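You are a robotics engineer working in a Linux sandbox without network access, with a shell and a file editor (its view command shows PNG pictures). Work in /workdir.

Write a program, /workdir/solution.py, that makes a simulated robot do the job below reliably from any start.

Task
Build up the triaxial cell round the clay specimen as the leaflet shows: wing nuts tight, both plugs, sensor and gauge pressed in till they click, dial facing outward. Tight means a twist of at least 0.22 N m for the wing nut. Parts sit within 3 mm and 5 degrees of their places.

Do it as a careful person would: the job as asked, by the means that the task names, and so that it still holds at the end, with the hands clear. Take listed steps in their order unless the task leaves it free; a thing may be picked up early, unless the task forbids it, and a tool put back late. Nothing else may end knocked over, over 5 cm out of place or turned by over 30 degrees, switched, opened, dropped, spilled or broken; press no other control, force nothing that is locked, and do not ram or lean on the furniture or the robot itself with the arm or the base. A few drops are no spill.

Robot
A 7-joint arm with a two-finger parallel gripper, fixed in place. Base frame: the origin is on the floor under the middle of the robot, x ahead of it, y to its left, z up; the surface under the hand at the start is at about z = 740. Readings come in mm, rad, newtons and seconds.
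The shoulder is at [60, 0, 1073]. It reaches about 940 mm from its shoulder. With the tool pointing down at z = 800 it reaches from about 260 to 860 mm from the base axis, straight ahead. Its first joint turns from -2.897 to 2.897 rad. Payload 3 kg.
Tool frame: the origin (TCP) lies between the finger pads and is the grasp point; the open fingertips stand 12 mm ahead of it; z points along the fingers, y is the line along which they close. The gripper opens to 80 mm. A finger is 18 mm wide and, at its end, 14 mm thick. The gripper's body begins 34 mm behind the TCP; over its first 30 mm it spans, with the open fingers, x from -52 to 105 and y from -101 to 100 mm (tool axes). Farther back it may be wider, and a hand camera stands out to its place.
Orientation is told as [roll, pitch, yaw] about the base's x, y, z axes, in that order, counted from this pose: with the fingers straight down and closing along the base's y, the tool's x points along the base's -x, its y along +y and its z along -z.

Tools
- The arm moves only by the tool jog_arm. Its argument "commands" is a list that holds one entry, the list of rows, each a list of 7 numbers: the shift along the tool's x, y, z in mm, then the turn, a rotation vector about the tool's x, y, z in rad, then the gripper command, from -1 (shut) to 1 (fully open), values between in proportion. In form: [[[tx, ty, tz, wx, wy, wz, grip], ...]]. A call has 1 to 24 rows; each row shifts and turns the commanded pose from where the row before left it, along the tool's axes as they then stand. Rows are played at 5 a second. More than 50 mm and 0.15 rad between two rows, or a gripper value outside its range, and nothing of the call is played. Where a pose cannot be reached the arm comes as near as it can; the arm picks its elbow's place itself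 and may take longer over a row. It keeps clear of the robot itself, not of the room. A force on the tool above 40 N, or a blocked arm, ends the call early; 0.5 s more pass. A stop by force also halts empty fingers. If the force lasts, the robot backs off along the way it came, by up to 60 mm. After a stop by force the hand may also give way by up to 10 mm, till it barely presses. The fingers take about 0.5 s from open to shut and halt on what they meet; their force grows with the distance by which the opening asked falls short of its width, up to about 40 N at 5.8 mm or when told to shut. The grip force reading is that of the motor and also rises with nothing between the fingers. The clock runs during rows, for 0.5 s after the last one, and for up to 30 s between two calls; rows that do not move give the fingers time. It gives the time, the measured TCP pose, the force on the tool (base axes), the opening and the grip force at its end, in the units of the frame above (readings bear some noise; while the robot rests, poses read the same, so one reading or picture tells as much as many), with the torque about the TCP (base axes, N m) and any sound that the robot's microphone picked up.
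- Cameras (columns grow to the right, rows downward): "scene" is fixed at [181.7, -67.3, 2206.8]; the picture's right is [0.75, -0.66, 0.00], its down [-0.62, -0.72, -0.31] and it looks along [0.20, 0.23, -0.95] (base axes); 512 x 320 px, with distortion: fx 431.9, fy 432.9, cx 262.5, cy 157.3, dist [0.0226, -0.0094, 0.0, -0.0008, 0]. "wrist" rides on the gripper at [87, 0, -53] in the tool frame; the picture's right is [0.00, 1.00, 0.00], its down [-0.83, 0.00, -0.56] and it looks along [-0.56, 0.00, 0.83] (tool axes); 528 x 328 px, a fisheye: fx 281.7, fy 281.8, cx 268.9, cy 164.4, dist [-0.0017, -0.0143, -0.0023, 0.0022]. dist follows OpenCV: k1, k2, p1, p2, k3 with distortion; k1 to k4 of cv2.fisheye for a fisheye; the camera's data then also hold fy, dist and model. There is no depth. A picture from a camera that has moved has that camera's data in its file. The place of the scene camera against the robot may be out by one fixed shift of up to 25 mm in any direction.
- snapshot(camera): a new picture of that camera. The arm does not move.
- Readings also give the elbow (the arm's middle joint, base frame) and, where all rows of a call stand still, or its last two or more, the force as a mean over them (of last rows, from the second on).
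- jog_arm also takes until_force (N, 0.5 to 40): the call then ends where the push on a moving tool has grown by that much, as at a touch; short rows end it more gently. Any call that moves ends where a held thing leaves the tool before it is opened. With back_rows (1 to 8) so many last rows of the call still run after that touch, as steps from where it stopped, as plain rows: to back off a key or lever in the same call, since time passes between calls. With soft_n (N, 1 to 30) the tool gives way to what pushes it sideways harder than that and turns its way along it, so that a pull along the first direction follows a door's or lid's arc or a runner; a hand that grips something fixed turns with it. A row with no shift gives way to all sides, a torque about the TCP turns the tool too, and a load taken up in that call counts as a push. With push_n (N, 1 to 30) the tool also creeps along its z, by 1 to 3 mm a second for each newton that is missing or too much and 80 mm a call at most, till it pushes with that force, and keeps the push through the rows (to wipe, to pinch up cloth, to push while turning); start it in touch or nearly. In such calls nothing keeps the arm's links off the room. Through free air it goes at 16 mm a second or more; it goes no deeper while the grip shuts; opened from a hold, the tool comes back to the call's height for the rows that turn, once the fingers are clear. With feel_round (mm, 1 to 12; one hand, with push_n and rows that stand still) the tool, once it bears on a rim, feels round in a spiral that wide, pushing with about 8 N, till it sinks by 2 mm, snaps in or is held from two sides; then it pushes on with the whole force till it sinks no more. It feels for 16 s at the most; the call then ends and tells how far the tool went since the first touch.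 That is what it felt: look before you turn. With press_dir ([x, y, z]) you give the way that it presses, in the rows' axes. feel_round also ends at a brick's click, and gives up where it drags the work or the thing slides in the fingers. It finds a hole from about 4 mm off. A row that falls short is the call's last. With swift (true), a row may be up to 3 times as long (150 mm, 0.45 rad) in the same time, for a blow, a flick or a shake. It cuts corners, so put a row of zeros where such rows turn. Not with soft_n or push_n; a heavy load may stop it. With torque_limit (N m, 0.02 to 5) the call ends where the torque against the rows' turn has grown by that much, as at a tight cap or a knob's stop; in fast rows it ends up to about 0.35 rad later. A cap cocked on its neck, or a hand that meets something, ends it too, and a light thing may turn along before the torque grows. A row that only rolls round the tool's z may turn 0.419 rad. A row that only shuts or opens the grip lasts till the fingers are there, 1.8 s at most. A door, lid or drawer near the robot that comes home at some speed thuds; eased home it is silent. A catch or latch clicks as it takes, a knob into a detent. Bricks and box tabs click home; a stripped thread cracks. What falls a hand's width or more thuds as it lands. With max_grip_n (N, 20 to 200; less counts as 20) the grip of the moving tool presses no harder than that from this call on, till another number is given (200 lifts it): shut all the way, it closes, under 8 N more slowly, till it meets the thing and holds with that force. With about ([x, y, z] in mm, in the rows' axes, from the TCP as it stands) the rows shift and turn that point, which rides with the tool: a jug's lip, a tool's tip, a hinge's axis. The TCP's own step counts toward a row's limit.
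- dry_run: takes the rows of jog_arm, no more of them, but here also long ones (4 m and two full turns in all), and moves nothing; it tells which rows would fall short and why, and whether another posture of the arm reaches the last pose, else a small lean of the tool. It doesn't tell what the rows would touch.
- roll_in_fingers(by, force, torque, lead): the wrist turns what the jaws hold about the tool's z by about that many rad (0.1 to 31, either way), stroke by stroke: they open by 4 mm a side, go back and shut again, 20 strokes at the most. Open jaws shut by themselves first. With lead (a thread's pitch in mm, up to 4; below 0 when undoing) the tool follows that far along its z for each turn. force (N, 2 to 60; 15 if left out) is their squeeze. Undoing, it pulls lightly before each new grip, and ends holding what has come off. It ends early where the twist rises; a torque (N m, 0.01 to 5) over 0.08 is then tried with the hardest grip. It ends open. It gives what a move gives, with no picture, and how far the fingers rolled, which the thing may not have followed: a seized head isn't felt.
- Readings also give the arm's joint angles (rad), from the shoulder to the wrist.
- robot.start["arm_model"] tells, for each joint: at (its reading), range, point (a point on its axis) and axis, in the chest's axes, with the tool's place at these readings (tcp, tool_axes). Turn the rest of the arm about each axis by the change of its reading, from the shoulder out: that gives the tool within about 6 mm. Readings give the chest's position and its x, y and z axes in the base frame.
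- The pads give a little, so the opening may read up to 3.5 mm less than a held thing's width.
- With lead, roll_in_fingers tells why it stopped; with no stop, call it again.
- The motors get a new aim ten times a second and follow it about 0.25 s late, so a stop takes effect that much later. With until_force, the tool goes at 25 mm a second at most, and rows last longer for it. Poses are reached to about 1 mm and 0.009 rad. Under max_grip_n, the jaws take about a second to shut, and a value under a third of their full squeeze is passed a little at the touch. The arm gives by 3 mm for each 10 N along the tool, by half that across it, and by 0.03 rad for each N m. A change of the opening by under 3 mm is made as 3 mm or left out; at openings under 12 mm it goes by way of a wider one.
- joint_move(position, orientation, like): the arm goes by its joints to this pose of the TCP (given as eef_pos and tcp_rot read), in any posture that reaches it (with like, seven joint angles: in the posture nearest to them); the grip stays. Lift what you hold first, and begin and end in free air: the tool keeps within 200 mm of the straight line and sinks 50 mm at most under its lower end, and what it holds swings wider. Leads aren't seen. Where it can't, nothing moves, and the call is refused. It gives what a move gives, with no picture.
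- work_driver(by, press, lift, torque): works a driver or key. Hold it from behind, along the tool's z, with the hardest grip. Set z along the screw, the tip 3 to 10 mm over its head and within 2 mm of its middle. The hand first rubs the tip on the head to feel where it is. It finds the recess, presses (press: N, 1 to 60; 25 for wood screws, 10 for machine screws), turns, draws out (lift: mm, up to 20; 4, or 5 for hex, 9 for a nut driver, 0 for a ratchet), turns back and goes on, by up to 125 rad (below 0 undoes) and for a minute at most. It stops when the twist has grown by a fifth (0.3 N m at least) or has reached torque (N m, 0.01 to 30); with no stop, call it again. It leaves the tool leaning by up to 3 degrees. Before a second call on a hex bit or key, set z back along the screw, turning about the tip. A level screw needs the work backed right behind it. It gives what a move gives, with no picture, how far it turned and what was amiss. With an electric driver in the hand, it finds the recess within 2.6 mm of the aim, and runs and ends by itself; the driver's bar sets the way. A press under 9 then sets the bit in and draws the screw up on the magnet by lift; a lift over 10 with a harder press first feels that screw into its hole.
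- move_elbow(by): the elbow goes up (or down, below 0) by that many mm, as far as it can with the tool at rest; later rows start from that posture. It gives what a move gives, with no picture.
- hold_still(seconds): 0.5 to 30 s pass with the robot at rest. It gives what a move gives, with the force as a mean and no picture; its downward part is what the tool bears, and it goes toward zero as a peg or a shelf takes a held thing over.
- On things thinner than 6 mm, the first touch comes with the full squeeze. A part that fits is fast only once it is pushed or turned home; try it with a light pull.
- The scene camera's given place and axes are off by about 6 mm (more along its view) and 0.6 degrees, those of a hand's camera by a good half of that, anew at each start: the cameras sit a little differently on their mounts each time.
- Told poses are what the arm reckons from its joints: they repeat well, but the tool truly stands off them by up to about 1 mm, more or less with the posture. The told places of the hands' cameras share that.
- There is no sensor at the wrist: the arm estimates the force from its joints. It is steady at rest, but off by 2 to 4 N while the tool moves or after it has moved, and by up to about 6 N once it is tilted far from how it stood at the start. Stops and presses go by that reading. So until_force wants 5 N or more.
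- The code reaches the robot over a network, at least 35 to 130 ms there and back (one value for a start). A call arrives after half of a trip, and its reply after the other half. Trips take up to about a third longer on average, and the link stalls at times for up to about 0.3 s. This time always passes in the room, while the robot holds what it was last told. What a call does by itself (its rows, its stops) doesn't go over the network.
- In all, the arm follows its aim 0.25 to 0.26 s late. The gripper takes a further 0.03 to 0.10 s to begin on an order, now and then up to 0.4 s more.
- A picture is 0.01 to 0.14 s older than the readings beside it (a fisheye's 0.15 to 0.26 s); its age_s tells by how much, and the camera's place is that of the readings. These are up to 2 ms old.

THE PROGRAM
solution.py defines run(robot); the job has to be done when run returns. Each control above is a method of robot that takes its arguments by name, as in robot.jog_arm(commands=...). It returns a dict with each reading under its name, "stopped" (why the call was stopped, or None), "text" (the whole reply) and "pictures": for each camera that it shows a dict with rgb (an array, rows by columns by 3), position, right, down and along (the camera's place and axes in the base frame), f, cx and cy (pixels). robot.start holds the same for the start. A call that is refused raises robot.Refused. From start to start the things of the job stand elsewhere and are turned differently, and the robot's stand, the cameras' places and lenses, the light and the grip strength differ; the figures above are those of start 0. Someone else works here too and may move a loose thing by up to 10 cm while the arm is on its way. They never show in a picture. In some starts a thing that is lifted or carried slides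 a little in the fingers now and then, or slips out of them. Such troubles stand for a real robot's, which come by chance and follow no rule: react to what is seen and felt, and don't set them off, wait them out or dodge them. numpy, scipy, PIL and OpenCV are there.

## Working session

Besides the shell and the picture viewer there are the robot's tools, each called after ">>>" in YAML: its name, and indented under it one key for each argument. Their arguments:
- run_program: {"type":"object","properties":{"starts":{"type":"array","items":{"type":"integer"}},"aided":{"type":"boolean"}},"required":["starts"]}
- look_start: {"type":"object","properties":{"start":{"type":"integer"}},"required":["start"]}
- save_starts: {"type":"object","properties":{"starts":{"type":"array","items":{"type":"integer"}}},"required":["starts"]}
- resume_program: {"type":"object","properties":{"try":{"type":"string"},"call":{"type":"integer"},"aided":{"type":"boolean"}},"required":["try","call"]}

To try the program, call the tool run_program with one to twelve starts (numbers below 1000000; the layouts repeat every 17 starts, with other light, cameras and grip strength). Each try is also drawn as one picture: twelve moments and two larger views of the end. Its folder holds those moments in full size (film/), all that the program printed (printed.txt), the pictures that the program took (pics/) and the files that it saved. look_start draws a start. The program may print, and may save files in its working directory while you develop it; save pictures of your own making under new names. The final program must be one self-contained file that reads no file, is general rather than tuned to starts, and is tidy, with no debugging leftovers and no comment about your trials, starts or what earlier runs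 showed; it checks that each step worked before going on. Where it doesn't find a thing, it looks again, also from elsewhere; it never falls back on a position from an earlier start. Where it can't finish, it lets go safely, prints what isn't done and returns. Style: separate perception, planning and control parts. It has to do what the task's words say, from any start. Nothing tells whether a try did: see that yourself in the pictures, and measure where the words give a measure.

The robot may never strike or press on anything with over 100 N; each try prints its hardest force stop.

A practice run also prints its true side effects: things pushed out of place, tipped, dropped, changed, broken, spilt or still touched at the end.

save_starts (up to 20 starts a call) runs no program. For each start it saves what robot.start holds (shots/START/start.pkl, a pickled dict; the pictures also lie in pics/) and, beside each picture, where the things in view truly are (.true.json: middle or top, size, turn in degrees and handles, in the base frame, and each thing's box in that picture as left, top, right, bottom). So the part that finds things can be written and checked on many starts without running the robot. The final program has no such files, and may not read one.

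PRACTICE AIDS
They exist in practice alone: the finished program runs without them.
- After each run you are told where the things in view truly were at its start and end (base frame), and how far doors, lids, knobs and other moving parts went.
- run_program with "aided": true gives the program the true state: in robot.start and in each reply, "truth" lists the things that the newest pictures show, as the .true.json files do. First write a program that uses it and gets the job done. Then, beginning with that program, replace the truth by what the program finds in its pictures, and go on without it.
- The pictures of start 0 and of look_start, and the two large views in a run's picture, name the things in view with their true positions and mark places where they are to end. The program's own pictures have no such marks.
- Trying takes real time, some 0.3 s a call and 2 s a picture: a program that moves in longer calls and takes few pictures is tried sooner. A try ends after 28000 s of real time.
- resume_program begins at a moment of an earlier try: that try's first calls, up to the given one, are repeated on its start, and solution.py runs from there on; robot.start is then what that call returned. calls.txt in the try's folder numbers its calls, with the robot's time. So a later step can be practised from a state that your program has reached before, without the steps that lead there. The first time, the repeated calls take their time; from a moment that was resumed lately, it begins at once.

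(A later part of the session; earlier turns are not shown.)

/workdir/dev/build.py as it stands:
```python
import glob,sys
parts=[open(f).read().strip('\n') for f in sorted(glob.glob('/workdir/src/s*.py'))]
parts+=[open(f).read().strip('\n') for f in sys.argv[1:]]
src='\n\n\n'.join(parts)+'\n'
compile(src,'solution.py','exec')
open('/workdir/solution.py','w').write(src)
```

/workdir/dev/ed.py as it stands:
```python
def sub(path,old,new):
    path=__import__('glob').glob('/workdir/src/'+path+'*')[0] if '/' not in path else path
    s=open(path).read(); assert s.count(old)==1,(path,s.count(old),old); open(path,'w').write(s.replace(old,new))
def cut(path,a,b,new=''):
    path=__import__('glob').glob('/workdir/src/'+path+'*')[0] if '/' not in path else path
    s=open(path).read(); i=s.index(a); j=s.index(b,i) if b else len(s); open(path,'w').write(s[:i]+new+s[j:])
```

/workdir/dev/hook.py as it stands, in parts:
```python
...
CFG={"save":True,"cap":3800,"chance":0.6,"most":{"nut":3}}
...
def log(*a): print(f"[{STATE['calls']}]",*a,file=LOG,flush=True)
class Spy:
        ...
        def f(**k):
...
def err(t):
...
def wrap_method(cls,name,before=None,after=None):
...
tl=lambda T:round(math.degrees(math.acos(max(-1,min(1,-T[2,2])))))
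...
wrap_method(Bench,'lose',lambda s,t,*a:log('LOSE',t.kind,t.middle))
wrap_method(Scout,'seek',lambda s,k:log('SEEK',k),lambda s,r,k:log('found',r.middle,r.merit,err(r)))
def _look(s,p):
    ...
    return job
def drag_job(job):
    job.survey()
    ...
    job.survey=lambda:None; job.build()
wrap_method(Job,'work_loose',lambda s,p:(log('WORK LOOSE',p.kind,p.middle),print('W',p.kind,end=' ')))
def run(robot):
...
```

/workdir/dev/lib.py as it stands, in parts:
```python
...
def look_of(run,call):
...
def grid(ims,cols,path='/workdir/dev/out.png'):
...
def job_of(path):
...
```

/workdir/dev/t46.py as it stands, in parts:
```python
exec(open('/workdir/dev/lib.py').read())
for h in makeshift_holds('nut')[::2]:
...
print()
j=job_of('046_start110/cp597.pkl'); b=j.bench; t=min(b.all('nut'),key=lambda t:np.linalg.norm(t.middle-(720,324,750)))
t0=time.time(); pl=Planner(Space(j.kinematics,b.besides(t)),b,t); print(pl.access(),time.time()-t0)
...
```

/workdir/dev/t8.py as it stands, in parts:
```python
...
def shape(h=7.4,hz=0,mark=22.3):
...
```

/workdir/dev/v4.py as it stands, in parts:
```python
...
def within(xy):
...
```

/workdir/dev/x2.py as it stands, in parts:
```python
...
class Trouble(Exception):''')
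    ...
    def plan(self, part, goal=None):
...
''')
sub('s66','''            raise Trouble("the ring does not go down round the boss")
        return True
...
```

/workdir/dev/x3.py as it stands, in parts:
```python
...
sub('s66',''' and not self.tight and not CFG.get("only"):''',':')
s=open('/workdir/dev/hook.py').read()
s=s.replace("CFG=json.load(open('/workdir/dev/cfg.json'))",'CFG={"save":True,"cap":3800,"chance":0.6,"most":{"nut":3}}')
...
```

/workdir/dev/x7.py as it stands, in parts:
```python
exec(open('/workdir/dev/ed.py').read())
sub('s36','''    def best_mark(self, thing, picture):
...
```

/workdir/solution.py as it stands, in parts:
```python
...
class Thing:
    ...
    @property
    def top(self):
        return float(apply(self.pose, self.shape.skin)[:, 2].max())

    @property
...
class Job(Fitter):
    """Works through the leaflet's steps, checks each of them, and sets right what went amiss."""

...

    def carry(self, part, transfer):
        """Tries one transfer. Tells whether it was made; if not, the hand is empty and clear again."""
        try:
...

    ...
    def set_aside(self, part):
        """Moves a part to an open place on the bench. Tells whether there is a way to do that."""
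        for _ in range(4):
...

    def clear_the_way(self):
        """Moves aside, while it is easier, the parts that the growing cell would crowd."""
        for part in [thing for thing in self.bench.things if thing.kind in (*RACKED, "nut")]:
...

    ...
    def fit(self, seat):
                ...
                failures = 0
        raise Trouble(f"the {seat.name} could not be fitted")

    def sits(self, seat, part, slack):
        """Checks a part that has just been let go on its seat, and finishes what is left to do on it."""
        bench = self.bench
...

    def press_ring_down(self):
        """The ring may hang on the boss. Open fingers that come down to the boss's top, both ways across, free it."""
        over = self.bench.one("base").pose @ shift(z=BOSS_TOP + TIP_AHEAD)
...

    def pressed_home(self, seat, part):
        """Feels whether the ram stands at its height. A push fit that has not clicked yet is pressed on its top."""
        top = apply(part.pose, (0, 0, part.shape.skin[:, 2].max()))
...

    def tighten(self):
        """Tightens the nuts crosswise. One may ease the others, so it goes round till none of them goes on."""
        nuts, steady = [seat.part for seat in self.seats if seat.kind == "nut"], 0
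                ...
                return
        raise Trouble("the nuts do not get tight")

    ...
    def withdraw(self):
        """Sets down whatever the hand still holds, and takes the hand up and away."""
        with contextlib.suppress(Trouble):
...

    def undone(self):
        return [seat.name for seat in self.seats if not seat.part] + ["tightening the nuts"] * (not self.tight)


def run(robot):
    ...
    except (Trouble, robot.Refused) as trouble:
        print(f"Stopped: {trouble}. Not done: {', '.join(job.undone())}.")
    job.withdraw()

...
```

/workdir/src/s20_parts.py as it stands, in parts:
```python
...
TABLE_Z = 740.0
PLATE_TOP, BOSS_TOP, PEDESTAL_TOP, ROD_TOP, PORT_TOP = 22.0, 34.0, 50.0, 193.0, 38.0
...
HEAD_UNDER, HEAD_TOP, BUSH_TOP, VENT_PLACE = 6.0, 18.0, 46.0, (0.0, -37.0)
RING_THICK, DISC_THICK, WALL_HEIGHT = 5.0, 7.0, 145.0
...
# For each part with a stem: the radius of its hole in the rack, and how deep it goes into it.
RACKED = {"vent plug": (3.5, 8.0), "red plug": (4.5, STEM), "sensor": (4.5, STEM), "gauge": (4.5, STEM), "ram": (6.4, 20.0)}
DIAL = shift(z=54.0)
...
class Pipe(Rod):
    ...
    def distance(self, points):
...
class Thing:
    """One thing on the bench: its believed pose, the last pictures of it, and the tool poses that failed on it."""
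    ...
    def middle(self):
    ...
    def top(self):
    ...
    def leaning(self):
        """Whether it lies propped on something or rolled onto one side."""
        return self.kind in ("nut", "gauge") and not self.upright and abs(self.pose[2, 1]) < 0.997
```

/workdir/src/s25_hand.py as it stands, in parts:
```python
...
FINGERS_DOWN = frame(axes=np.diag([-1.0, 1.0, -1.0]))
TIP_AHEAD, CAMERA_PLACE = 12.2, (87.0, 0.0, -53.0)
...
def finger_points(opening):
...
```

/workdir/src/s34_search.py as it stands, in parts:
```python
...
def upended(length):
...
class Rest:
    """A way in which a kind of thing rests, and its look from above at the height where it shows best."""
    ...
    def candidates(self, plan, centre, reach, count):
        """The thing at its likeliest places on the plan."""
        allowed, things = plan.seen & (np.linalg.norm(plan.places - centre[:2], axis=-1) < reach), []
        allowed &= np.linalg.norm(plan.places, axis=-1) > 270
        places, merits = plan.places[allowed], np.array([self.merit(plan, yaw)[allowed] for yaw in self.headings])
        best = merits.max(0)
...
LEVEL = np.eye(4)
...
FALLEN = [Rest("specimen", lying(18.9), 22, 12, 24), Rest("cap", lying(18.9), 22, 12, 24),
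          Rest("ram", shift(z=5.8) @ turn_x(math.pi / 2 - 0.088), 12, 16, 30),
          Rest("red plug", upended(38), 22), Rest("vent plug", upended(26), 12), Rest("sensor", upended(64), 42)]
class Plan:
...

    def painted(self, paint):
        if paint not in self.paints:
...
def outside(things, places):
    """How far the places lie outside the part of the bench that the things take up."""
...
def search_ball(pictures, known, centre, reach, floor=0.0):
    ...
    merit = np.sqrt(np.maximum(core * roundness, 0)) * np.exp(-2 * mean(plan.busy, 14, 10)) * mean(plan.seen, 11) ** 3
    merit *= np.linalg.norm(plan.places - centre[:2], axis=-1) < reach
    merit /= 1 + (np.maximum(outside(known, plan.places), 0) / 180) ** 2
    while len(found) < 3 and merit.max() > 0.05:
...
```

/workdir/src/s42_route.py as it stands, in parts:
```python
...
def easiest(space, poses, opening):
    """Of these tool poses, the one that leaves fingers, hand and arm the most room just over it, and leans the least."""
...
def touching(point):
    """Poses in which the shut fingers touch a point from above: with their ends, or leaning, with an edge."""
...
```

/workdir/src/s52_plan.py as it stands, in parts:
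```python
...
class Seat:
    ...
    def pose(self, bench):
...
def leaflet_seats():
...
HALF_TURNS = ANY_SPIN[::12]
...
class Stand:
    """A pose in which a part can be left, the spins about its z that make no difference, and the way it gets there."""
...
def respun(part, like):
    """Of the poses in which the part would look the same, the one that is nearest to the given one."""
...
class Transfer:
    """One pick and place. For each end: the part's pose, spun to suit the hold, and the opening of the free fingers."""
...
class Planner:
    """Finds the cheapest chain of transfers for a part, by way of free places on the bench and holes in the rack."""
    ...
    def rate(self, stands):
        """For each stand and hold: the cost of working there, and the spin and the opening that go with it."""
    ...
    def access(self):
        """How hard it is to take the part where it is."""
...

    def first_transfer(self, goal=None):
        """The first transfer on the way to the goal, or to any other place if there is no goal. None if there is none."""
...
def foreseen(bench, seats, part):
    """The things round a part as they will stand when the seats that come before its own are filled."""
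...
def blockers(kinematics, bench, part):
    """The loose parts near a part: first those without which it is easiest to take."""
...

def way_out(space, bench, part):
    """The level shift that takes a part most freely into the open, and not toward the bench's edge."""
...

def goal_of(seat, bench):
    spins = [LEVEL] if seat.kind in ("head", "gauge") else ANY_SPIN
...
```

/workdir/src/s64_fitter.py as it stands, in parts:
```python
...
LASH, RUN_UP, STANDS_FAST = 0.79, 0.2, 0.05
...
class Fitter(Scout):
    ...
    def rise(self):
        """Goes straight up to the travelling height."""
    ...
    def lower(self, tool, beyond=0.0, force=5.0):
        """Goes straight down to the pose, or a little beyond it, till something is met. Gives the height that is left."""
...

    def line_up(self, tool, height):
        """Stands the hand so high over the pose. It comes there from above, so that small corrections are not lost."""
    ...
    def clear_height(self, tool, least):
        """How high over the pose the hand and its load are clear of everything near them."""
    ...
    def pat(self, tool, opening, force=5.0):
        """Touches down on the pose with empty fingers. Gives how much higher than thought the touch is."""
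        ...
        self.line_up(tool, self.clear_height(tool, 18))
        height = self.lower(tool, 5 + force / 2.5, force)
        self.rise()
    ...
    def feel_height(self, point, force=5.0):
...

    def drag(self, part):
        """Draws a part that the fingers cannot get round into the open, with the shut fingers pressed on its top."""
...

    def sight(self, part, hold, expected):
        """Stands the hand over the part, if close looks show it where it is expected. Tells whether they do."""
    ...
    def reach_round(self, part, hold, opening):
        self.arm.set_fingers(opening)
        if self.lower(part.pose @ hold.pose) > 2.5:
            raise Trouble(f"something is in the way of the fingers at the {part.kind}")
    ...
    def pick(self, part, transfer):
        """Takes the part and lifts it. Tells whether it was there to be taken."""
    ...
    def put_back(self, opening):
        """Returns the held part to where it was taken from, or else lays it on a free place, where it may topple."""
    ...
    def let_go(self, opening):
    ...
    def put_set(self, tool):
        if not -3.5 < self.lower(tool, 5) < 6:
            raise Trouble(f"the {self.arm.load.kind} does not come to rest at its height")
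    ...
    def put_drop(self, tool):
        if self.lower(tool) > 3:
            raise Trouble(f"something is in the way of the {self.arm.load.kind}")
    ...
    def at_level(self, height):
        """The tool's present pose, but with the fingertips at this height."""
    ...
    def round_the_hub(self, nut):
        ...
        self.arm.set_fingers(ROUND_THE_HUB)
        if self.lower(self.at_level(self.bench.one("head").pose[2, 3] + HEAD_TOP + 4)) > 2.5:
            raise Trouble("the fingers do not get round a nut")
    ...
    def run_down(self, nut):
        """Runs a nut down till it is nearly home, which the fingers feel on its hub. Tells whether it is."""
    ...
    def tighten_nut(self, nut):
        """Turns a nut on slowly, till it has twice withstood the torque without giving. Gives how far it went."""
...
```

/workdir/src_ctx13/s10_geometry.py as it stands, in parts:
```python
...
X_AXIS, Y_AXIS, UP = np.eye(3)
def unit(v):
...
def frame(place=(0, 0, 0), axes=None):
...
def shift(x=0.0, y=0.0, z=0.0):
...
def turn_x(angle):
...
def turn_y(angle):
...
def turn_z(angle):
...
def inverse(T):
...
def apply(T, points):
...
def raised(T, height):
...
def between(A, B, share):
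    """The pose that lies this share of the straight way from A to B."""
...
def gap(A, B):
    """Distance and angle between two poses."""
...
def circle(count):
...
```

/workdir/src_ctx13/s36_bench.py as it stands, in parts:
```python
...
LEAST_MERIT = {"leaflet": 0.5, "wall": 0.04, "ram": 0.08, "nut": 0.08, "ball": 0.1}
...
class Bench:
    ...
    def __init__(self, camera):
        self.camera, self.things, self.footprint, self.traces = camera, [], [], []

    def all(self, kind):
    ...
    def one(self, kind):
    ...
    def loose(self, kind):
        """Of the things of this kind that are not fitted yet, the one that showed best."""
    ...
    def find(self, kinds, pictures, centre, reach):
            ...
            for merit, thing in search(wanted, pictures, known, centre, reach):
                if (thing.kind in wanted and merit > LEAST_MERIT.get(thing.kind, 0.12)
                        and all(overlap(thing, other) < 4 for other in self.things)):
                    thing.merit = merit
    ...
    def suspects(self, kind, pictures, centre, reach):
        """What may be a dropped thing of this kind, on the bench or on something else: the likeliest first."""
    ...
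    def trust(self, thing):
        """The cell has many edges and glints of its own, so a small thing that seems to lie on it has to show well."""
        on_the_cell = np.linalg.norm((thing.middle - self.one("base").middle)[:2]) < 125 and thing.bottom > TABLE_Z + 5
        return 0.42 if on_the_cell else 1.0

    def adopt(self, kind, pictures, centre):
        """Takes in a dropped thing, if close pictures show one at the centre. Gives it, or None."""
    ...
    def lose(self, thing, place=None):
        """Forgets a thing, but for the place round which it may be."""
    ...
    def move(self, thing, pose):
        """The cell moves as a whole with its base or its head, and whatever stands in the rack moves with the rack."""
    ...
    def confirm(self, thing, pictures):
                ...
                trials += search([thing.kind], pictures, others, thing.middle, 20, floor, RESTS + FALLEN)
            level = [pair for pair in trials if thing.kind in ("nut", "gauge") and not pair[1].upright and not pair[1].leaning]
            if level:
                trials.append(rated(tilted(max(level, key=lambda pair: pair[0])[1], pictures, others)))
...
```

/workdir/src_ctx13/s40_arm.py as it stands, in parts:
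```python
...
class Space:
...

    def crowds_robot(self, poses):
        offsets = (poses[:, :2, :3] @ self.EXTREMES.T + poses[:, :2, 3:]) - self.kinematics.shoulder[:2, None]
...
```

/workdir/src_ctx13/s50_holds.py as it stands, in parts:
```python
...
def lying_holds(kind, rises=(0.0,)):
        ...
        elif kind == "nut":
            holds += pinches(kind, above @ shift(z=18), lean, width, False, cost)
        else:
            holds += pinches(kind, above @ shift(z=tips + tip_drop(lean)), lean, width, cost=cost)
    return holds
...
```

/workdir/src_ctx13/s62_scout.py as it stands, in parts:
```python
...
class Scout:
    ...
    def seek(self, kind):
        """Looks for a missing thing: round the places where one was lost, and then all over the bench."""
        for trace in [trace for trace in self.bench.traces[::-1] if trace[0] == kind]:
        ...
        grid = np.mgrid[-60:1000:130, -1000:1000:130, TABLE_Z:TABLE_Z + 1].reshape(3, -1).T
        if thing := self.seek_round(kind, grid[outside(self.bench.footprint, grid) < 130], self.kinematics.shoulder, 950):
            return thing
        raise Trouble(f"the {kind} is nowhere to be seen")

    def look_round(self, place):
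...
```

```bash
cd /workdir; cat > /tmp/e3.py <<'E'
exec(open('/workdir/dev/ed.py').read())
# ball not at the robot's foot; upended nut
sub('s34','''    merit *= np.linalg.norm(plan.places - centre[:2], axis=-1) < reach
''','''    merit *= plan.within(centre, reach)
''')
sub('s34','''        allowed, things = plan.seen & (np.linalg.norm(plan.places - centre[:2], axis=-1) < reach), []
        allowed &= np.linalg.norm(plan.places, axis=-1) > 270
''','''        allowed, things = plan.within(centre, reach), []
''')
sub('s34','''    def painted(self, paint):''','''    def within(self, centre, reach):
        """The cells that are seen, within reach of the centre, and not on the robot's own foot."""
        near = np.linalg.norm(self.places - centre[:2], axis=-1) < reach
        return self.seen & near & (np.linalg.norm(self.places, axis=-1) > 270)

    def painted(self, paint):''')
sub('s34','''turn_x(math.pi / 2 - 0.088), 12, 16, 30),''','''turn_x(math.pi / 2 - 0.088), 12, 16, 30), Rest("nut", upended(23.8), 22, 7, 14),''')
sub('s20','''        return self.kind in ("nut", "gauge") and not self.upright and abs(self.pose[2, 1]) < 0.997''',
'''        return self.kind in ("nut", "gauge") and abs(self.pose[2, 2]) < 0.9 and abs(self.pose[2, 1]) < 0.997''')
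sub('s36','''            level = [pair for pair in trials if thing.kind in ("nut", "gauge") and not pair[1].upright and not pair[1].leaning]
''','''            level = [pair for pair in trials if thing.kind in ("nut", "gauge") and abs(pair[1].pose[2, 1]) > 0.997]
''')
# doubts
sub('s36','self.camera, self.things, self.footprint, self.traces = camera, [], [], []','self.camera, self.things, self.footprint, self.traces, self.doubts = camera, [], [], [], []')
sub('s36','''        """The cell has many edges and glints of its own, so a small thing that seems to lie on it has to show well."""
''','''        """How far a sighting is believed.

        Not at all where such a thing could twice be neither taken nor stirred, and less on the cell with its many glints.
        """
        if sum(math.dist(place, thing.middle) < 6 for place in self.doubts) > 1:
            return 0.0
''')
sub('s36','''                if (thing.kind in wanted and merit > LEAST_MERIT.get(thing.kind, 0.12)
''','''                if (thing.kind in wanted and merit > LEAST_MERIT.get(thing.kind, 0.12) and not self.doubted(thing)
''')
sub('s36','''        """How far a sighting is believed.

        Not at all where such a thing could twice be neither taken nor stirred, and less on the cell with its many glints.
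        """
        if sum(math.dist(place, thing.middle) < 6 for place in self.doubts) > 1:
            return 0.0
''','''        """The cell has many edges and glints of its own, so a small thing that seems to lie on it has to show well."""
''')
sub('s36','''        return 0.42 if on_the_cell else 1.0
''','''        return 0.0 if self.doubted(thing) else 0.42 if on_the_cell else 1.0

    def doubted(self, thing):
        """Whether it lies where something has twice been neither taken nor stirred."""
        return sum(math.dist(place, thing.middle) < 6 for place in self.doubts) > 1
''')
sub('s62','''        """Looks for a missing thing: round the places where one was lost, and then all over the bench."""''','''        """Looks for a missing thing round the places where one was lost, and then all over the bench. Gives it, or None."""''')
sub('s62','''        if thing := self.seek_round(kind, grid[outside(self.bench.footprint, grid) < 130], self.kinematics.shoulder, 950):
            return thing
        raise Trouble(f"the {kind} is nowhere to be seen")
''','''        return self.seek_round(kind, grid[outside(self.bench.footprint, grid) < 130], self.kinematics.shoulder, 950)
''')
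# axial hold on a nut
sub('s50','''            holds += pinches(kind, above @ shift(z=18), lean, width, False, cost)
''','''            holds += pinches(kind, above @ shift(z=18), lean, width, False, cost)
            holds += pinches(kind, above @ shift(z=7) @ turn_y(math.pi / 2), lean, 14.0, False, cost + 2)
''')
# shove
cut('s52','def way_out','def goal_of')
sub('s52','''    def first_transfer(self, goal=None):''','''    def shove(self):
        """The poses between which the shut fingers push the part to where it is easier to take. None if there are none."""
        part, space = self.part, self.space
        pushes = np.vstack([length * circle(16) for length in (25, 45, 65)])
        stands = [Stand(frame(push) @ part.pose, self.start.spins) for push in pushes]
        self.rate(stands)
        costs = np.minimum([stand.arrivals.min() for stand in stands], 30) + np.linalg.norm(pushes, axis=1) / 20
        costs += 0.2 * np.maximum(outside(self.bench.footprint, part.middle + pushes) + 20, 0)
        for share, (margin, weight) in itertools.product((0.3, 0.6, 1.0), ((1, 10.0), (7, 1.5), (20, 1.0))):
            costs += weight * (space.lack([frame(share * push) @ part.pose for push in pushes], part.shape.skin, margin) > 2)
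        skin, fingers = apply(part.pose, part.shape.skin) - part.middle, finger_points(0)
        for push in pushes[np.argsort(costs)[:30]]:
            behind = part.middle + unit(push) * ((skin @ unit(push)).min() - 18)
            tools = np.array([tool for tool in touching(np.r_[behind[:2], part.bottom + 2.5])
                              if part.shape.distance(apply(inverse(part.pose) @ tool, fingers)).min() > 1.5])
            stroke = push + 8 * unit(push)
            for share in (0.0, 0.5, 1.0):
                poses = frame(share * stroke) @ tools.reshape(-1, 4, 4)
                tools = tools[(space.grade(poses, fingers) > 0) & space.reaches(poses)] if len(tools) else tools
            if len(tools):
                start = easiest(space, tools, 0)
                return start, frame(stroke) @ start
        return None

    def first_transfer(self, goal=None):''')
sub('s40','''    def crowds_robot(self, poses):''','''    def reaches(self, poses):
        q, room = self.kinematics.reach(poses)
        return (room > 0.05) & (self.arm_lack(q) < -5)

    def crowds_robot(self, poses):''')
cut('s64','    def drag(self, part):','    def sight(self','''    def shove(self, start, end):
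        """Sets the shut fingers down at the start, and pushes whatever lies before them to the end."""
        self.hover(start)
        self.arm.set_fingers(0)
        self.line_up(start, self.clear_height(start, 18))
        if self.come_down(start) < 2.5:
            self.arm.feel(end, 10.0, 4.0)
            self.arm.follow([between(self.arm.aim, start, 0.1)])

''')
sub('s64','''    def line_up(self, tool, height):''','''    def come_down(self, tool, beyond=0.0, force=5.0):
        """Lowers the hand. A touch that comes too early is put to the test again, for the force reading can mislead."""
        left = self.lower(tool, beyond, force)
        return self.lower(tool, beyond, force) if left > 2.5 else left

    def line_up(self, tool, height):''')
sub('s64','height = self.lower(tool, 5 + force / 2.5, force)','height = self.come_down(tool, 5 + force / 2.5, force)')
sub('s64','if self.lower(part.pose @ hold.pose) > 2.5:','if self.come_down(part.pose @ hold.pose) > 2.5:')
sub('s64','if not -3.5 < self.lower(tool, 5) < 6:','if not -3.5 < self.come_down(tool, 5) < 6:')
sub('s64','if self.lower(tool) > 3:','if self.come_down(tool) > 3:')
sub('s64','if self.lower(self.at_level(self.bench.one("head").pose[2, 3] + HEAD_TOP + 4)) > 2.5:','if self.come_down(self.at_level(self.bench.one("head").pose[2, 3] + HEAD_TOP + 4)) > 2.5:')
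E
python3 /tmp/e3.py; cat > src/s66_job.py <<'E'
# ============================================================================
# Control, 4: the job
# ============================================================================

TRIES, AWKWARD = 24, 11.0


class Job(Fitter):
    """Works through the leaflet's steps, checks each of them, and sets right what went amiss."""

    def __init__(self, robot):
        super().__init__(robot)
        self.seats, self.tight, self.misses = leaflet_seats(), False, 0

    def planner(self, part):
        return Planner(self.space(part), self.bench, part)

    def carry(self, part, transfer):
        """Tries one transfer. Tells whether it was made; if not, the hand is empty and clear again."""
        self.misses += 2
        try:
            try:
                if not self.pick(part, transfer):
                    self.misses -= 1
                    return False
                self.misses = 0
                self.place(transfer.stand, transfer.end, transfer.end_opening)
                part.merit += 1
                return True
            except (Missing, Slipped):
                raise
            except Trouble:
                part.shunned.append(transfer.start @ transfer.hold.pose)
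                place = (transfer.end if self.arm.load else part.pose)[:3, 3]
                if self.arm.load:
                    self.put_back(transfer.start_opening)
                    self.bench.traces += [(None, place)] * (transfer.stand.host is None)
                self.rise()
                self.look_round(place)
        except Missing:
            self.find_again(part)
        except Slipped:
            self.arm.load = None
            self.find_again(part, self.arm.pose[:3, 3])
        return False

    def find_again(self, part, place=None):
        self.bench.lose(part, place)
        self.rise()
        self.seek_lost(self.bench.traces[-1])

    def set_aside(self, part):
        """Moves a part to an open place on the bench. Tells whether there is a way to do that."""
        for _ in range(4):
            transfer = self.planner(part).first_transfer()
            if transfer is None:
                return False
            if self.carry(part, transfer) or part not in self.bench.things:
                break
        return True

    def clear_the_way(self):
        """Moves aside, while it is easier, the parts that the growing cell would crowd."""
        for part in [thing for thing in self.bench.things if thing.kind in (*RACKED, "nut")]:
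            later = Planner(Space(self.kinematics, foreseen(self.bench, self.seats, part)), self.bench, part).access()
            if later > AWKWARD and part in self.bench.things and self.planner(part).access() < later - 3:
                self.set_aside(part)

    def work_loose(self, part):
        """Shoves a part that will not be taken to a better place, unless it would topple or roll off, and finds it anew."""
        self.misses = 0
        if part.racked or part.bottom > TABLE_Z + 30:
            return
        self.bench.doubts.append(part.middle)
        stroke = part.top < part.bottom + 52 and part.kind != "ball" and self.planner(part).shove()
        if stroke:
            with contextlib.suppress(Trouble):
                self.shove(*stroke)
        self.find_again(part)

    def find(self, kind):
        """A loose part of this kind, or None. One that shows nowhere may lie under a part that is propped up."""
        if not self.bench.loose(kind):
            for part in [thing for thing in self.bench.things if thing.leaning]:
                self.bench.traces.append((kind, np.r_[part.middle[:2], TABLE_Z]))
                self.set_aside(part)
        return self.bench.loose(kind) or self.seek(kind)

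    def advance(self, part, seat):
        """Does the next thing that brings a part nearer to its seat. Tells whether it is there now."""
        if self.misses > 3:
            self.work_loose(part)
            return False
        goal = goal_of(seat, self.bench)
        transfer = self.planner(part).first_transfer(goal)
        if transfer:
            return self.carry(part, transfer) and transfer.stand is goal
        if not any(map(self.set_aside, blockers(self.kinematics, self.bench, part))):
            self.misses += 2
            self.look_round(part.middle)
        return False

    def fit(self, seat):
        """Brings a part to its seat. One that is nowhere to be seen may have fallen into place by itself."""
        slack, self.misses, self.arm.heard = 1.6, 0, ""
        for _ in range(TRIES):
            part = found = self.find(seat.kind)
            if not found:
                part = Thing(seat.kind, seat.pose(self.bench))
                self.bench.things.append(part)
                self.look_at([part.pose[:3, 3]])
            if not found or self.advance(part, seat):
                if self.check(seat, part, slack):
                    part.fitted, seat.part = True, part
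                    return
                slack += 0.4
            if not self.bench.loose(seat.kind) and not found:
                raise Trouble(f"the {seat.name} is nowhere to be seen")
        raise Trouble(f"the {seat.name} could not be fitted")

    def check(self, seat, part, slack):
        """Whether the part sits. Where the check itself goes amiss, the cell is looked at anew."""
        for _ in range(3):
            with contextlib.suppress(Trouble):
                return self.sits(seat, part, slack)
            self.rise()
            part.fitted = True
            self.look_round(part.middle)
            part.fitted = False
        raise Trouble(f"the {seat.name} could not be checked")

    def sits(self, seat, part, slack):
        """Checks a part that has just been let go on its seat, and finishes what is left to do on it."""
        bench = self.bench
        if part.kind == "wall":
            bench.confirm(bench.one("base"), [self.look()])
        if part.kind in ("ring", "ball", "wall"):
            part.pose = seat.pose(bench)
        if part.kind == "ring":
            self.press_ring_down()
        if part.kind == "ball":
            return self.feel_height(apply(part.pose, 7 * UP)) > -5 or bench.lose(part)
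        if part.kind == "wall":
            return self.stands_right(part, min(apply(part.pose, 49.5 * circle(4) + WALL_HEIGHT * UP), key=self.kinematics.radius))
        if part.kind in ("head", "ram"):
            return self.stands_right(part, np.r_[part.pose[:2, 3], part.top])
        if part.kind == "nut":
            with contextlib.suppress(Missing):
                return self.run_down(part)
            self.rise()
            return bench.lose(part)
        if seat.way == "press":
            return self.pressed_home(part)
        pictures = [self.look()]
        if not bench.confirm(bench.one("base"), pictures) or not bench.confirm(part, pictures):
            return bench.lose(part)
        return gap(part.pose, seat.pose(bench))[0] < slack + 1.5 * (part.kind == "ring")

    def stands_right(self, part, point):
        """Feels whether a point on the part's top is at its height. A part that stands too high is pressed on once."""
        height = self.feel_height(point)
        if height > 2.5:
            height = self.feel_height(point, 15.0)
        if height < -3:
            return self.bench.lose(part)
        part.pose = raised(part.pose, height)
        return height < 2.5

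    def press_ring_down(self):
        """The ring may hang on the boss. Open fingers that come down to the boss's top, both ways across, free it."""
        for angle, force in ((0.0, 12.0), (0.25, 12.0), (-0.25, 20.0)):
            over = self.bench.one("base").pose @ shift(z=BOSS_TOP + TIP_AHEAD) @ turn_z(angle)
            pairs = [[over @ way @ spin @ FINGERS_DOWN for spin in HALF_TURNS] for way in (LEVEL, turn_z(math.pi / 2))]
            if max(self.pat(easiest(self.space(), pair, 80), 80, force) for pair in pairs) < 2.5:
                return
        raise Trouble("the ring does not go down round the boss")

    def pressed_home(self, part):
        """A push fit that has not clicked yet is pressed on its top."""
        if not self.arm.clicked and self.feel_height(np.r_[part.pose[:2, 3], part.top], 36.0) < -5:
            return self.bench.lose(part)
        return self.arm.clicked

    def tighten(self):
        """Tightens the nuts crosswise. One may ease the others, so it goes round till none of them goes on."""
        nuts, steady = [seat.part for seat in self.seats if seat.kind == "nut"], 0
        for _ in range(24):
            try:
                steady = steady + 1 if self.tighten_nut(nuts[0]) < 2 * RUN_UP else 1
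                nuts.append(nuts.pop(0))
            except Trouble:
                steady = 0
                self.rise()
                self.look_round(nuts[0].middle)
            if steady == len(nuts):
                self.tight = True
                return
        raise Trouble("the nuts do not get tight")

    def work_through(self):
        for seat in [seat for seat in self.seats if not seat.part]:
            if seat.kind in ("wall", "head"):
                self.clear_the_way()
            if seat.kind == "vent plug" and not self.tight:
                self.tighten()
            self.fit(seat)

    def build(self):
        """Does the job. Where it gets stuck, it takes a fresh look at the whole bench and goes on once more."""
        self.survey()
        with contextlib.suppress(Trouble):
            self.work_through()
            return
        self.withdraw()
        self.bench.doubts.clear()
        for turn_aside in (-0.6, 0.6, 0.0):
            self.look_round(apply(turn_z(turn_aside), self.bench.one("base").middle))
        self.work_through()

    def withdraw(self):
        """Sets down whatever the hand still holds, and takes the hand up and away."""
        with contextlib.suppress(Trouble):
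            if self.arm.load:
                self.put_back(self.arm.width - 10)
        with contextlib.suppress(Trouble):
            if self.arm.load:
                self.lower(raised(self.arm.aim, TABLE_Z - self.arm.aim[2, 3]))
                self.let_go(self.arm.width - 10)
        with contextlib.suppress(Trouble):
            self.rise()
            self.arm.follow([raised(self.arm.aim, 60)])

    def undone(self):
        return [seat.name for seat in self.seats if not seat.part] + ["tightening the nuts"] * (not self.tight)


def run(robot):
    job = Job(robot)
    try:
        job.build()
    except (Trouble, robot.Refused) as trouble:
        print(f"Stopped: {trouble}. Not done: {', '.join(job.undone())}.")
    job.withdraw()
E
grep -n "BUSH_TOP\|^RACKED" src/*.py | cut -c1-170; grep -n "def head_shape" -A10 src/s20_parts.py | cut -c1-170
```

```text
src/s20_parts.py:9:HEAD_UNDER, HEAD_TOP, BUSH_TOP, VENT_PLACE = 6.0, 18.0, 46.0, (0.0, -37.0)
src/s20_parts.py:14:RACKED = {"vent plug": (3.5, 8.0), "red plug": (4.5, STEM), "sensor": (4.5, STEM), "gauge": (4.5, STEM), "ram": (6.4, 20.0)}
src/s20_parts.py:67:    bush = Turned([(17, HEAD_TOP), (16, HEAD_TOP), (16, BUSH_TOP), (0, BUSH_TOP)], paint="brass")
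src/s20_parts.py:69:    holes += [Mark(5.8, BUSH_TOP), Mark(2.95, HEAD_TOP, shift(*VENT_PLACE))]
62:def head_shape():
63-    corners = [(x * 54 + 11.8 * math.cos(a), y * 54 + 11.8 * math.sin(a))
64-               for k, (x, y) in enumerate(((1, 1), (-1, 1), (-1, -1), (1, -1)))
65-               for a in np.linspace(0, math.pi / 2, 6) + k * math.pi / 2]
66-    plate = Prism(corners, HEAD_UNDER, HEAD_TOP, paint="blue")
67-    bush = Turned([(17, HEAD_TOP), (16, HEAD_TOP), (16, BUSH_TOP), (0, BUSH_TOP)], paint="brass")
68-    holes = [Mark(4.3, HEAD_TOP, shift(*place)) for place in ROD_PLACES]
69-    holes += [Mark(5.8, BUSH_TOP), Mark(2.95, HEAD_TOP, shift(*VENT_PLACE))]
70-    return Shape([plate, bush] + holes, 2.5, hull=[plate, Rod(46, 0, HEAD_UNDER)] + bush.solids())
71-
72-
```

```bash
cd /workdir; for k in "cell wall" "cell head" "loading ram"; do echo -n "$k: "; for f in runs/04[16]_*/log.txt; do grep -B2 "CHECKPOINT $k" $f | head -1 | awk '$2=="L"{printf "%s ",$3}'; done; echo; done; python3 - <<'E'
exec(open('/workdir/dev/ed.py').read())
sub('s66','if self.misses > 3:','if self.misses > 4:')
sub('s66','''            self.misses += 2
            self.look_round''','''            self.misses += 3
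            self.look_round''')
cut('dev/hook.py','def drag_job(job):',"wrap_method(Job,'work_loose'",'''def nut_classes(part):
    C={}; level=inverse(part.pose)@levelled(part) if part.leaning else LEVEL
    for d in (0,15,30):
        C[f'ax{d}']=[h for s in(1,-1) for t in np.radians((-30,-15,0,15,30)) for h in pinches('nut',shift(y=-over_the_bench('nut',t))@shift(z=18)@turn_y(math.pi/2+s*math.radians(d))@shift(11),math.pi/2+t,14.0,False,0.0)]
    C['ax0b']=C['ax0']
    for name,w,ab in (('t15',(46,),15),('t30',(44,43),30),('w45',(15,),45),('w30',(14,),30),('d45',(38,),45)):
        C[name]=[h for h in makeshift_holds('nut') if h.width in w and abs(abs(math.degrees(math.asin(h.pose[2,1])))-ab)<2 and abs(h.pose[1,2])>0.8 and h.cost<(11.5 if name=='t30' else 8.5)]
    return {k:spun(v+spun(v,turn_z(math.pi)),level,False) for k,v in C.items()}
def drag_job(job):
    job.survey(); b=job.bench; CFG['save']=False; CFG['cap']=2700
    for trial in range(400):
        try:
            nuts=[t for t in b.all('nut') if job.kinematics.radius(t.middle)<740]; nuts=sorted(nuts,key=lambda t:job.planner(t).access())[:2]
            p=nuts[RNG.integers(len(nuts))]
            odd=[t for t in nuts if abs(t.pose[2,2])>0.9]
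            if odd or trial%7==3:
                p=odd[0] if odd else b.loose(['nut','nut','nut','red plug','sensor','gauge','vent plug'][RNG.integers(7)]); a0=job.planner(p).access(); st=job.planner(p).shove(); was=p.pose
                if not st: log('RES shove none',p.kind); continue
                job.shove(*st); job.find_again(p); q=b.things[-1]; log('RES shove',p.kind,(st[1]-st[0])[:2,3],(q.middle-apply(was,p.shape.middle))[:2],'turn',round(gap(respun(q,was),was)[1],2),'access',round(a0,1),round(job.planner(q).access(),1)); continue
            names=list(nut_classes(p)); name=names[RNG.integers(len(names))]; force=(20.0,200.0)[RNG.integers(2)]; GENTLE['nut']=force
            for again in range(3):
                pl=job.planner(p); pl.holds=nut_classes(p)[name]; pl.rate([pl.start]); c=pl.start.costs+RNG.random(len(pl.holds))*1.5; k=c.argmin()
                if not np.isfinite(c[k]): break
                tr=Transfer(pl.holds[k],pl.start.ends[k],Stand(p.pose,[LEVEL],'lay'),pl.start.ends[k],0); was=p.middle; res='ok'; w=0
                try:
                    if not job.pick(p,tr): continue
                    w=job.arm.width; home=job.arm.aim; job.arm.move(shift(40,0,20)@home,home); job.put_back(tr.start_opening)
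                except Trouble as e:
                    res=str(e)[-22:]; job.arm.load=None; job.find_again(p)
                log('RES',name,int(force),'tilt',tl(tr.start@tr.hold.pose),'roll',round(math.degrees(math.asin(p.pose[2,0]))),'tip',round(math.degrees(math.asin(p.pose[2,2]))),'w',w,res); break
        except (Trouble,ValueError,AttributeError) as e: log('RES err',repr(e)); job.withdraw()
''')
sub('dev/hook.py',"log('found',r.middle,r.merit,err(r)))","log('found',*((r.middle,r.merit,err(r)) if r else ('NOTHING',))))")
sub('dev/hook.py',"wrap_method(Job,'work_loose'","wrap_method(Job,'withdraw',lambda s:log('WITHDRAW')); wrap_method(Fitter,'shove',lambda s,a,b:log('SHOVE',a[:3,3],(b-a)[:2,3]))\nwrap_method(Job,'work_loose'")
E
python3 dev/build.py dev/hook.py; cat > dev/t47.py <<'E'
exec(open('/workdir/dev/lib.py').read())
j=job_of('046_start110/cp597.pkl'); b=j.bench; t=min(b.all('nut'),key=lambda t:np.linalg.norm(t.middle-(720,324,750)))
pl=j.planner(t); print(pl.access(),[(pl.holds[k].width,round(pl.start.arrivals[k]-12,1)) for k in np.argsort(pl.start.arrivals)[:4]], sum(h.width==14 for h in holds_for(t)[0]))
t0=time.time(); s=j.planner(t).shove(); print(s[0][:3,3],(s[1]-s[0])[:3,3],s[0][2,2],time.time()-t0)
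for c in (642,795,892):
    b2,p=look_of('046_start110',c+4) if os.path.exists(f'/workdir/runs/046_start110/look{c+4:04d}.pkl') else look_of('046_start110',min(int(f[-8:-4]) for f in glob.glob('/workdir/runs/046_start110/look*') if int(f[-8:-4])>c))
    t.pose=min(b2.all('nut'),key=lambda t:np.linalg.norm(t.middle-(680,300,750))).pose; s=j.planner(t).shove(); print(t.middle,j.planner(t).access(),s and (s[0][:3,3],(s[1]-s[0])[:3,3],s[0][2,2]))
P=[look_of('046_start117',c) for c in (931,935,939,943,947,951,955)]
b=P[-1][0]; b.footprint=job_of('046_start117/cp810.pkl').bench.footprint
print([(round(m,2),t.middle,t.pose[2,2]) for m,t in b.suspects('nut',[p for _,p in P[:-3]],np.array([669.4,34.2,740]),190)[:3]])
t=b.adopt('nut',[p for _,p in P[-3:]],np.array([691,25,752.])); print(t and (t.middle,t.merit,t.pose[2,:3]))
j=job_of('046_start117/cp810.pkl'); j.bench=b; print(j.planner(t).first_transfer(), j.planner(t).shove()[0][:3,3], b.confirm(t,[P[-1][1]]),t.pose[2,:3])
src=open('/workdir/dev/hook.py').read(); exec(src[src.index('def nut_classes'):src.index('def drag_job')]); print({k:len(v) for k,v in nut_classes(b.loose('nut')).items()})
E
python3 dev/t47.py
```

```text
cell wall: 0.3 -0.5 0.1 0.4 0.3 0.4 -0.2 0.1 0.0 0.1 -0.0 0.1 0.2 -0.8 0.2 
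cell head: 0.2 -0.5 0.1 0.1 0.1 0.2 0.0 -0.1 0.1 0.2 -0.1 0.1 0.4 -0.7 0.1 
loading ram: 1.5 1.4 1.8 1.7 1.5 1.6 1.9 1.5 1.4 1.4 1.1 1.6 
6.664043415169758 [(38, np.float64(6.7)), (38, np.float64(6.7)), (38, np.float64(6.7)), (38, np.float64(6.7))] 4
[711.99 365.3  757.57] [  6.44 -32.37   0.  ] -0.8253356149096783 1.3257932662963867
[670.24 303.21 749.49] 8.661938442712184 (array([697.17, 285.19, 757.53]), array([-44.07,  29.45,   0.  ]), np.float64(-0.8253356149096783))
[676.34 297.05 749.12] inf (array([711.38, 273.83, 758.22]), array([-27.44,  18.33,   0.  ]), np.float64(-0.8253356149096783))
[687.49 271.67 749.03] 13.13025119094328 (array([720.44, 298.49, 756.01]), array([-27.44, -18.33,   0.  ]), np.float64(-0.955336489125606))
[(np.float64(0.42), array([690.51,  24.78, 751.9 ]), np.float64(-1.0)), (np.float64(0.42), array([690.51,  24.78, 751.9 ]), np.float64(-1.0)), (np.float64(0.1), array([694.18,  25.  , 748.2 ]), np.float64(-0.4961889109594263))]
(array([690.35,  24.55, 751.9 ]), np.float64(1.4108872886707746), array([ 0.,  0., -1.]))
None [717.31  29.92 754.7 ] 0.3094219820181877 [ 0.  0. -1.]
{'ax0': 40, 'ax15': 40, 'ax30': 40, 'ax0b': 40, 't15': 152, 't30': 88, 'w45': 88, 'w30': 32, 'd45': 116}
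```

```bash
cd /workdir; python3 - <<'E'
exec(open('/workdir/dev/ed.py').read())
sub('s66','''        if height > 2.5:
            height = self.feel_height(point, 15.0)''','''        if height > 3:
            height = self.feel_height(point, 12.0)''')
sub('s66','return height < 2.5','return height <= 3')
sub('s66','''        if part.kind in ("head", "ram"):
            return self.stands_right(part, np.r_[part.pose[:2, 3], part.top])
''','''        if part.kind in ("head", "ram"):
            return self.stands_right(part, part.summit)
''')
sub('s66','self.feel_height(np.r_[part.pose[:2, 3], part.top], 36.0)','self.feel_height(part.summit, 36.0)')
sub('s66','part.top < part.bottom + 52','part.summit[2] < part.bottom + 52')
sub('s20','''    def top(self):
        return float(apply(self.pose, self.shape.skin)[:, 2].max())
''','''    def summit(self):
        """The point over its origin that is as high as its top."""
        return np.r_[self.pose[:2, 3], apply(self.pose, self.shape.skin)[:, 2].max()]
''')
E
grep -n "\.top\b" src/*.py | head
python3 dev/build.py dev/hook.py && python3 -m pyflakes solution.py 2>/dev/null | head; python3 dev/t47.py | head -2
```

```text
6.664043415169758 [(38, np.float64(6.7)), (38, np.float64(6.7)), (38, np.float64(6.7)), (38, np.float64(6.7))] 4
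[711.99 365.3  757.57] [  6.44 -32.37   0.  ] -0.8253356149096783 1.3153319358825684
```

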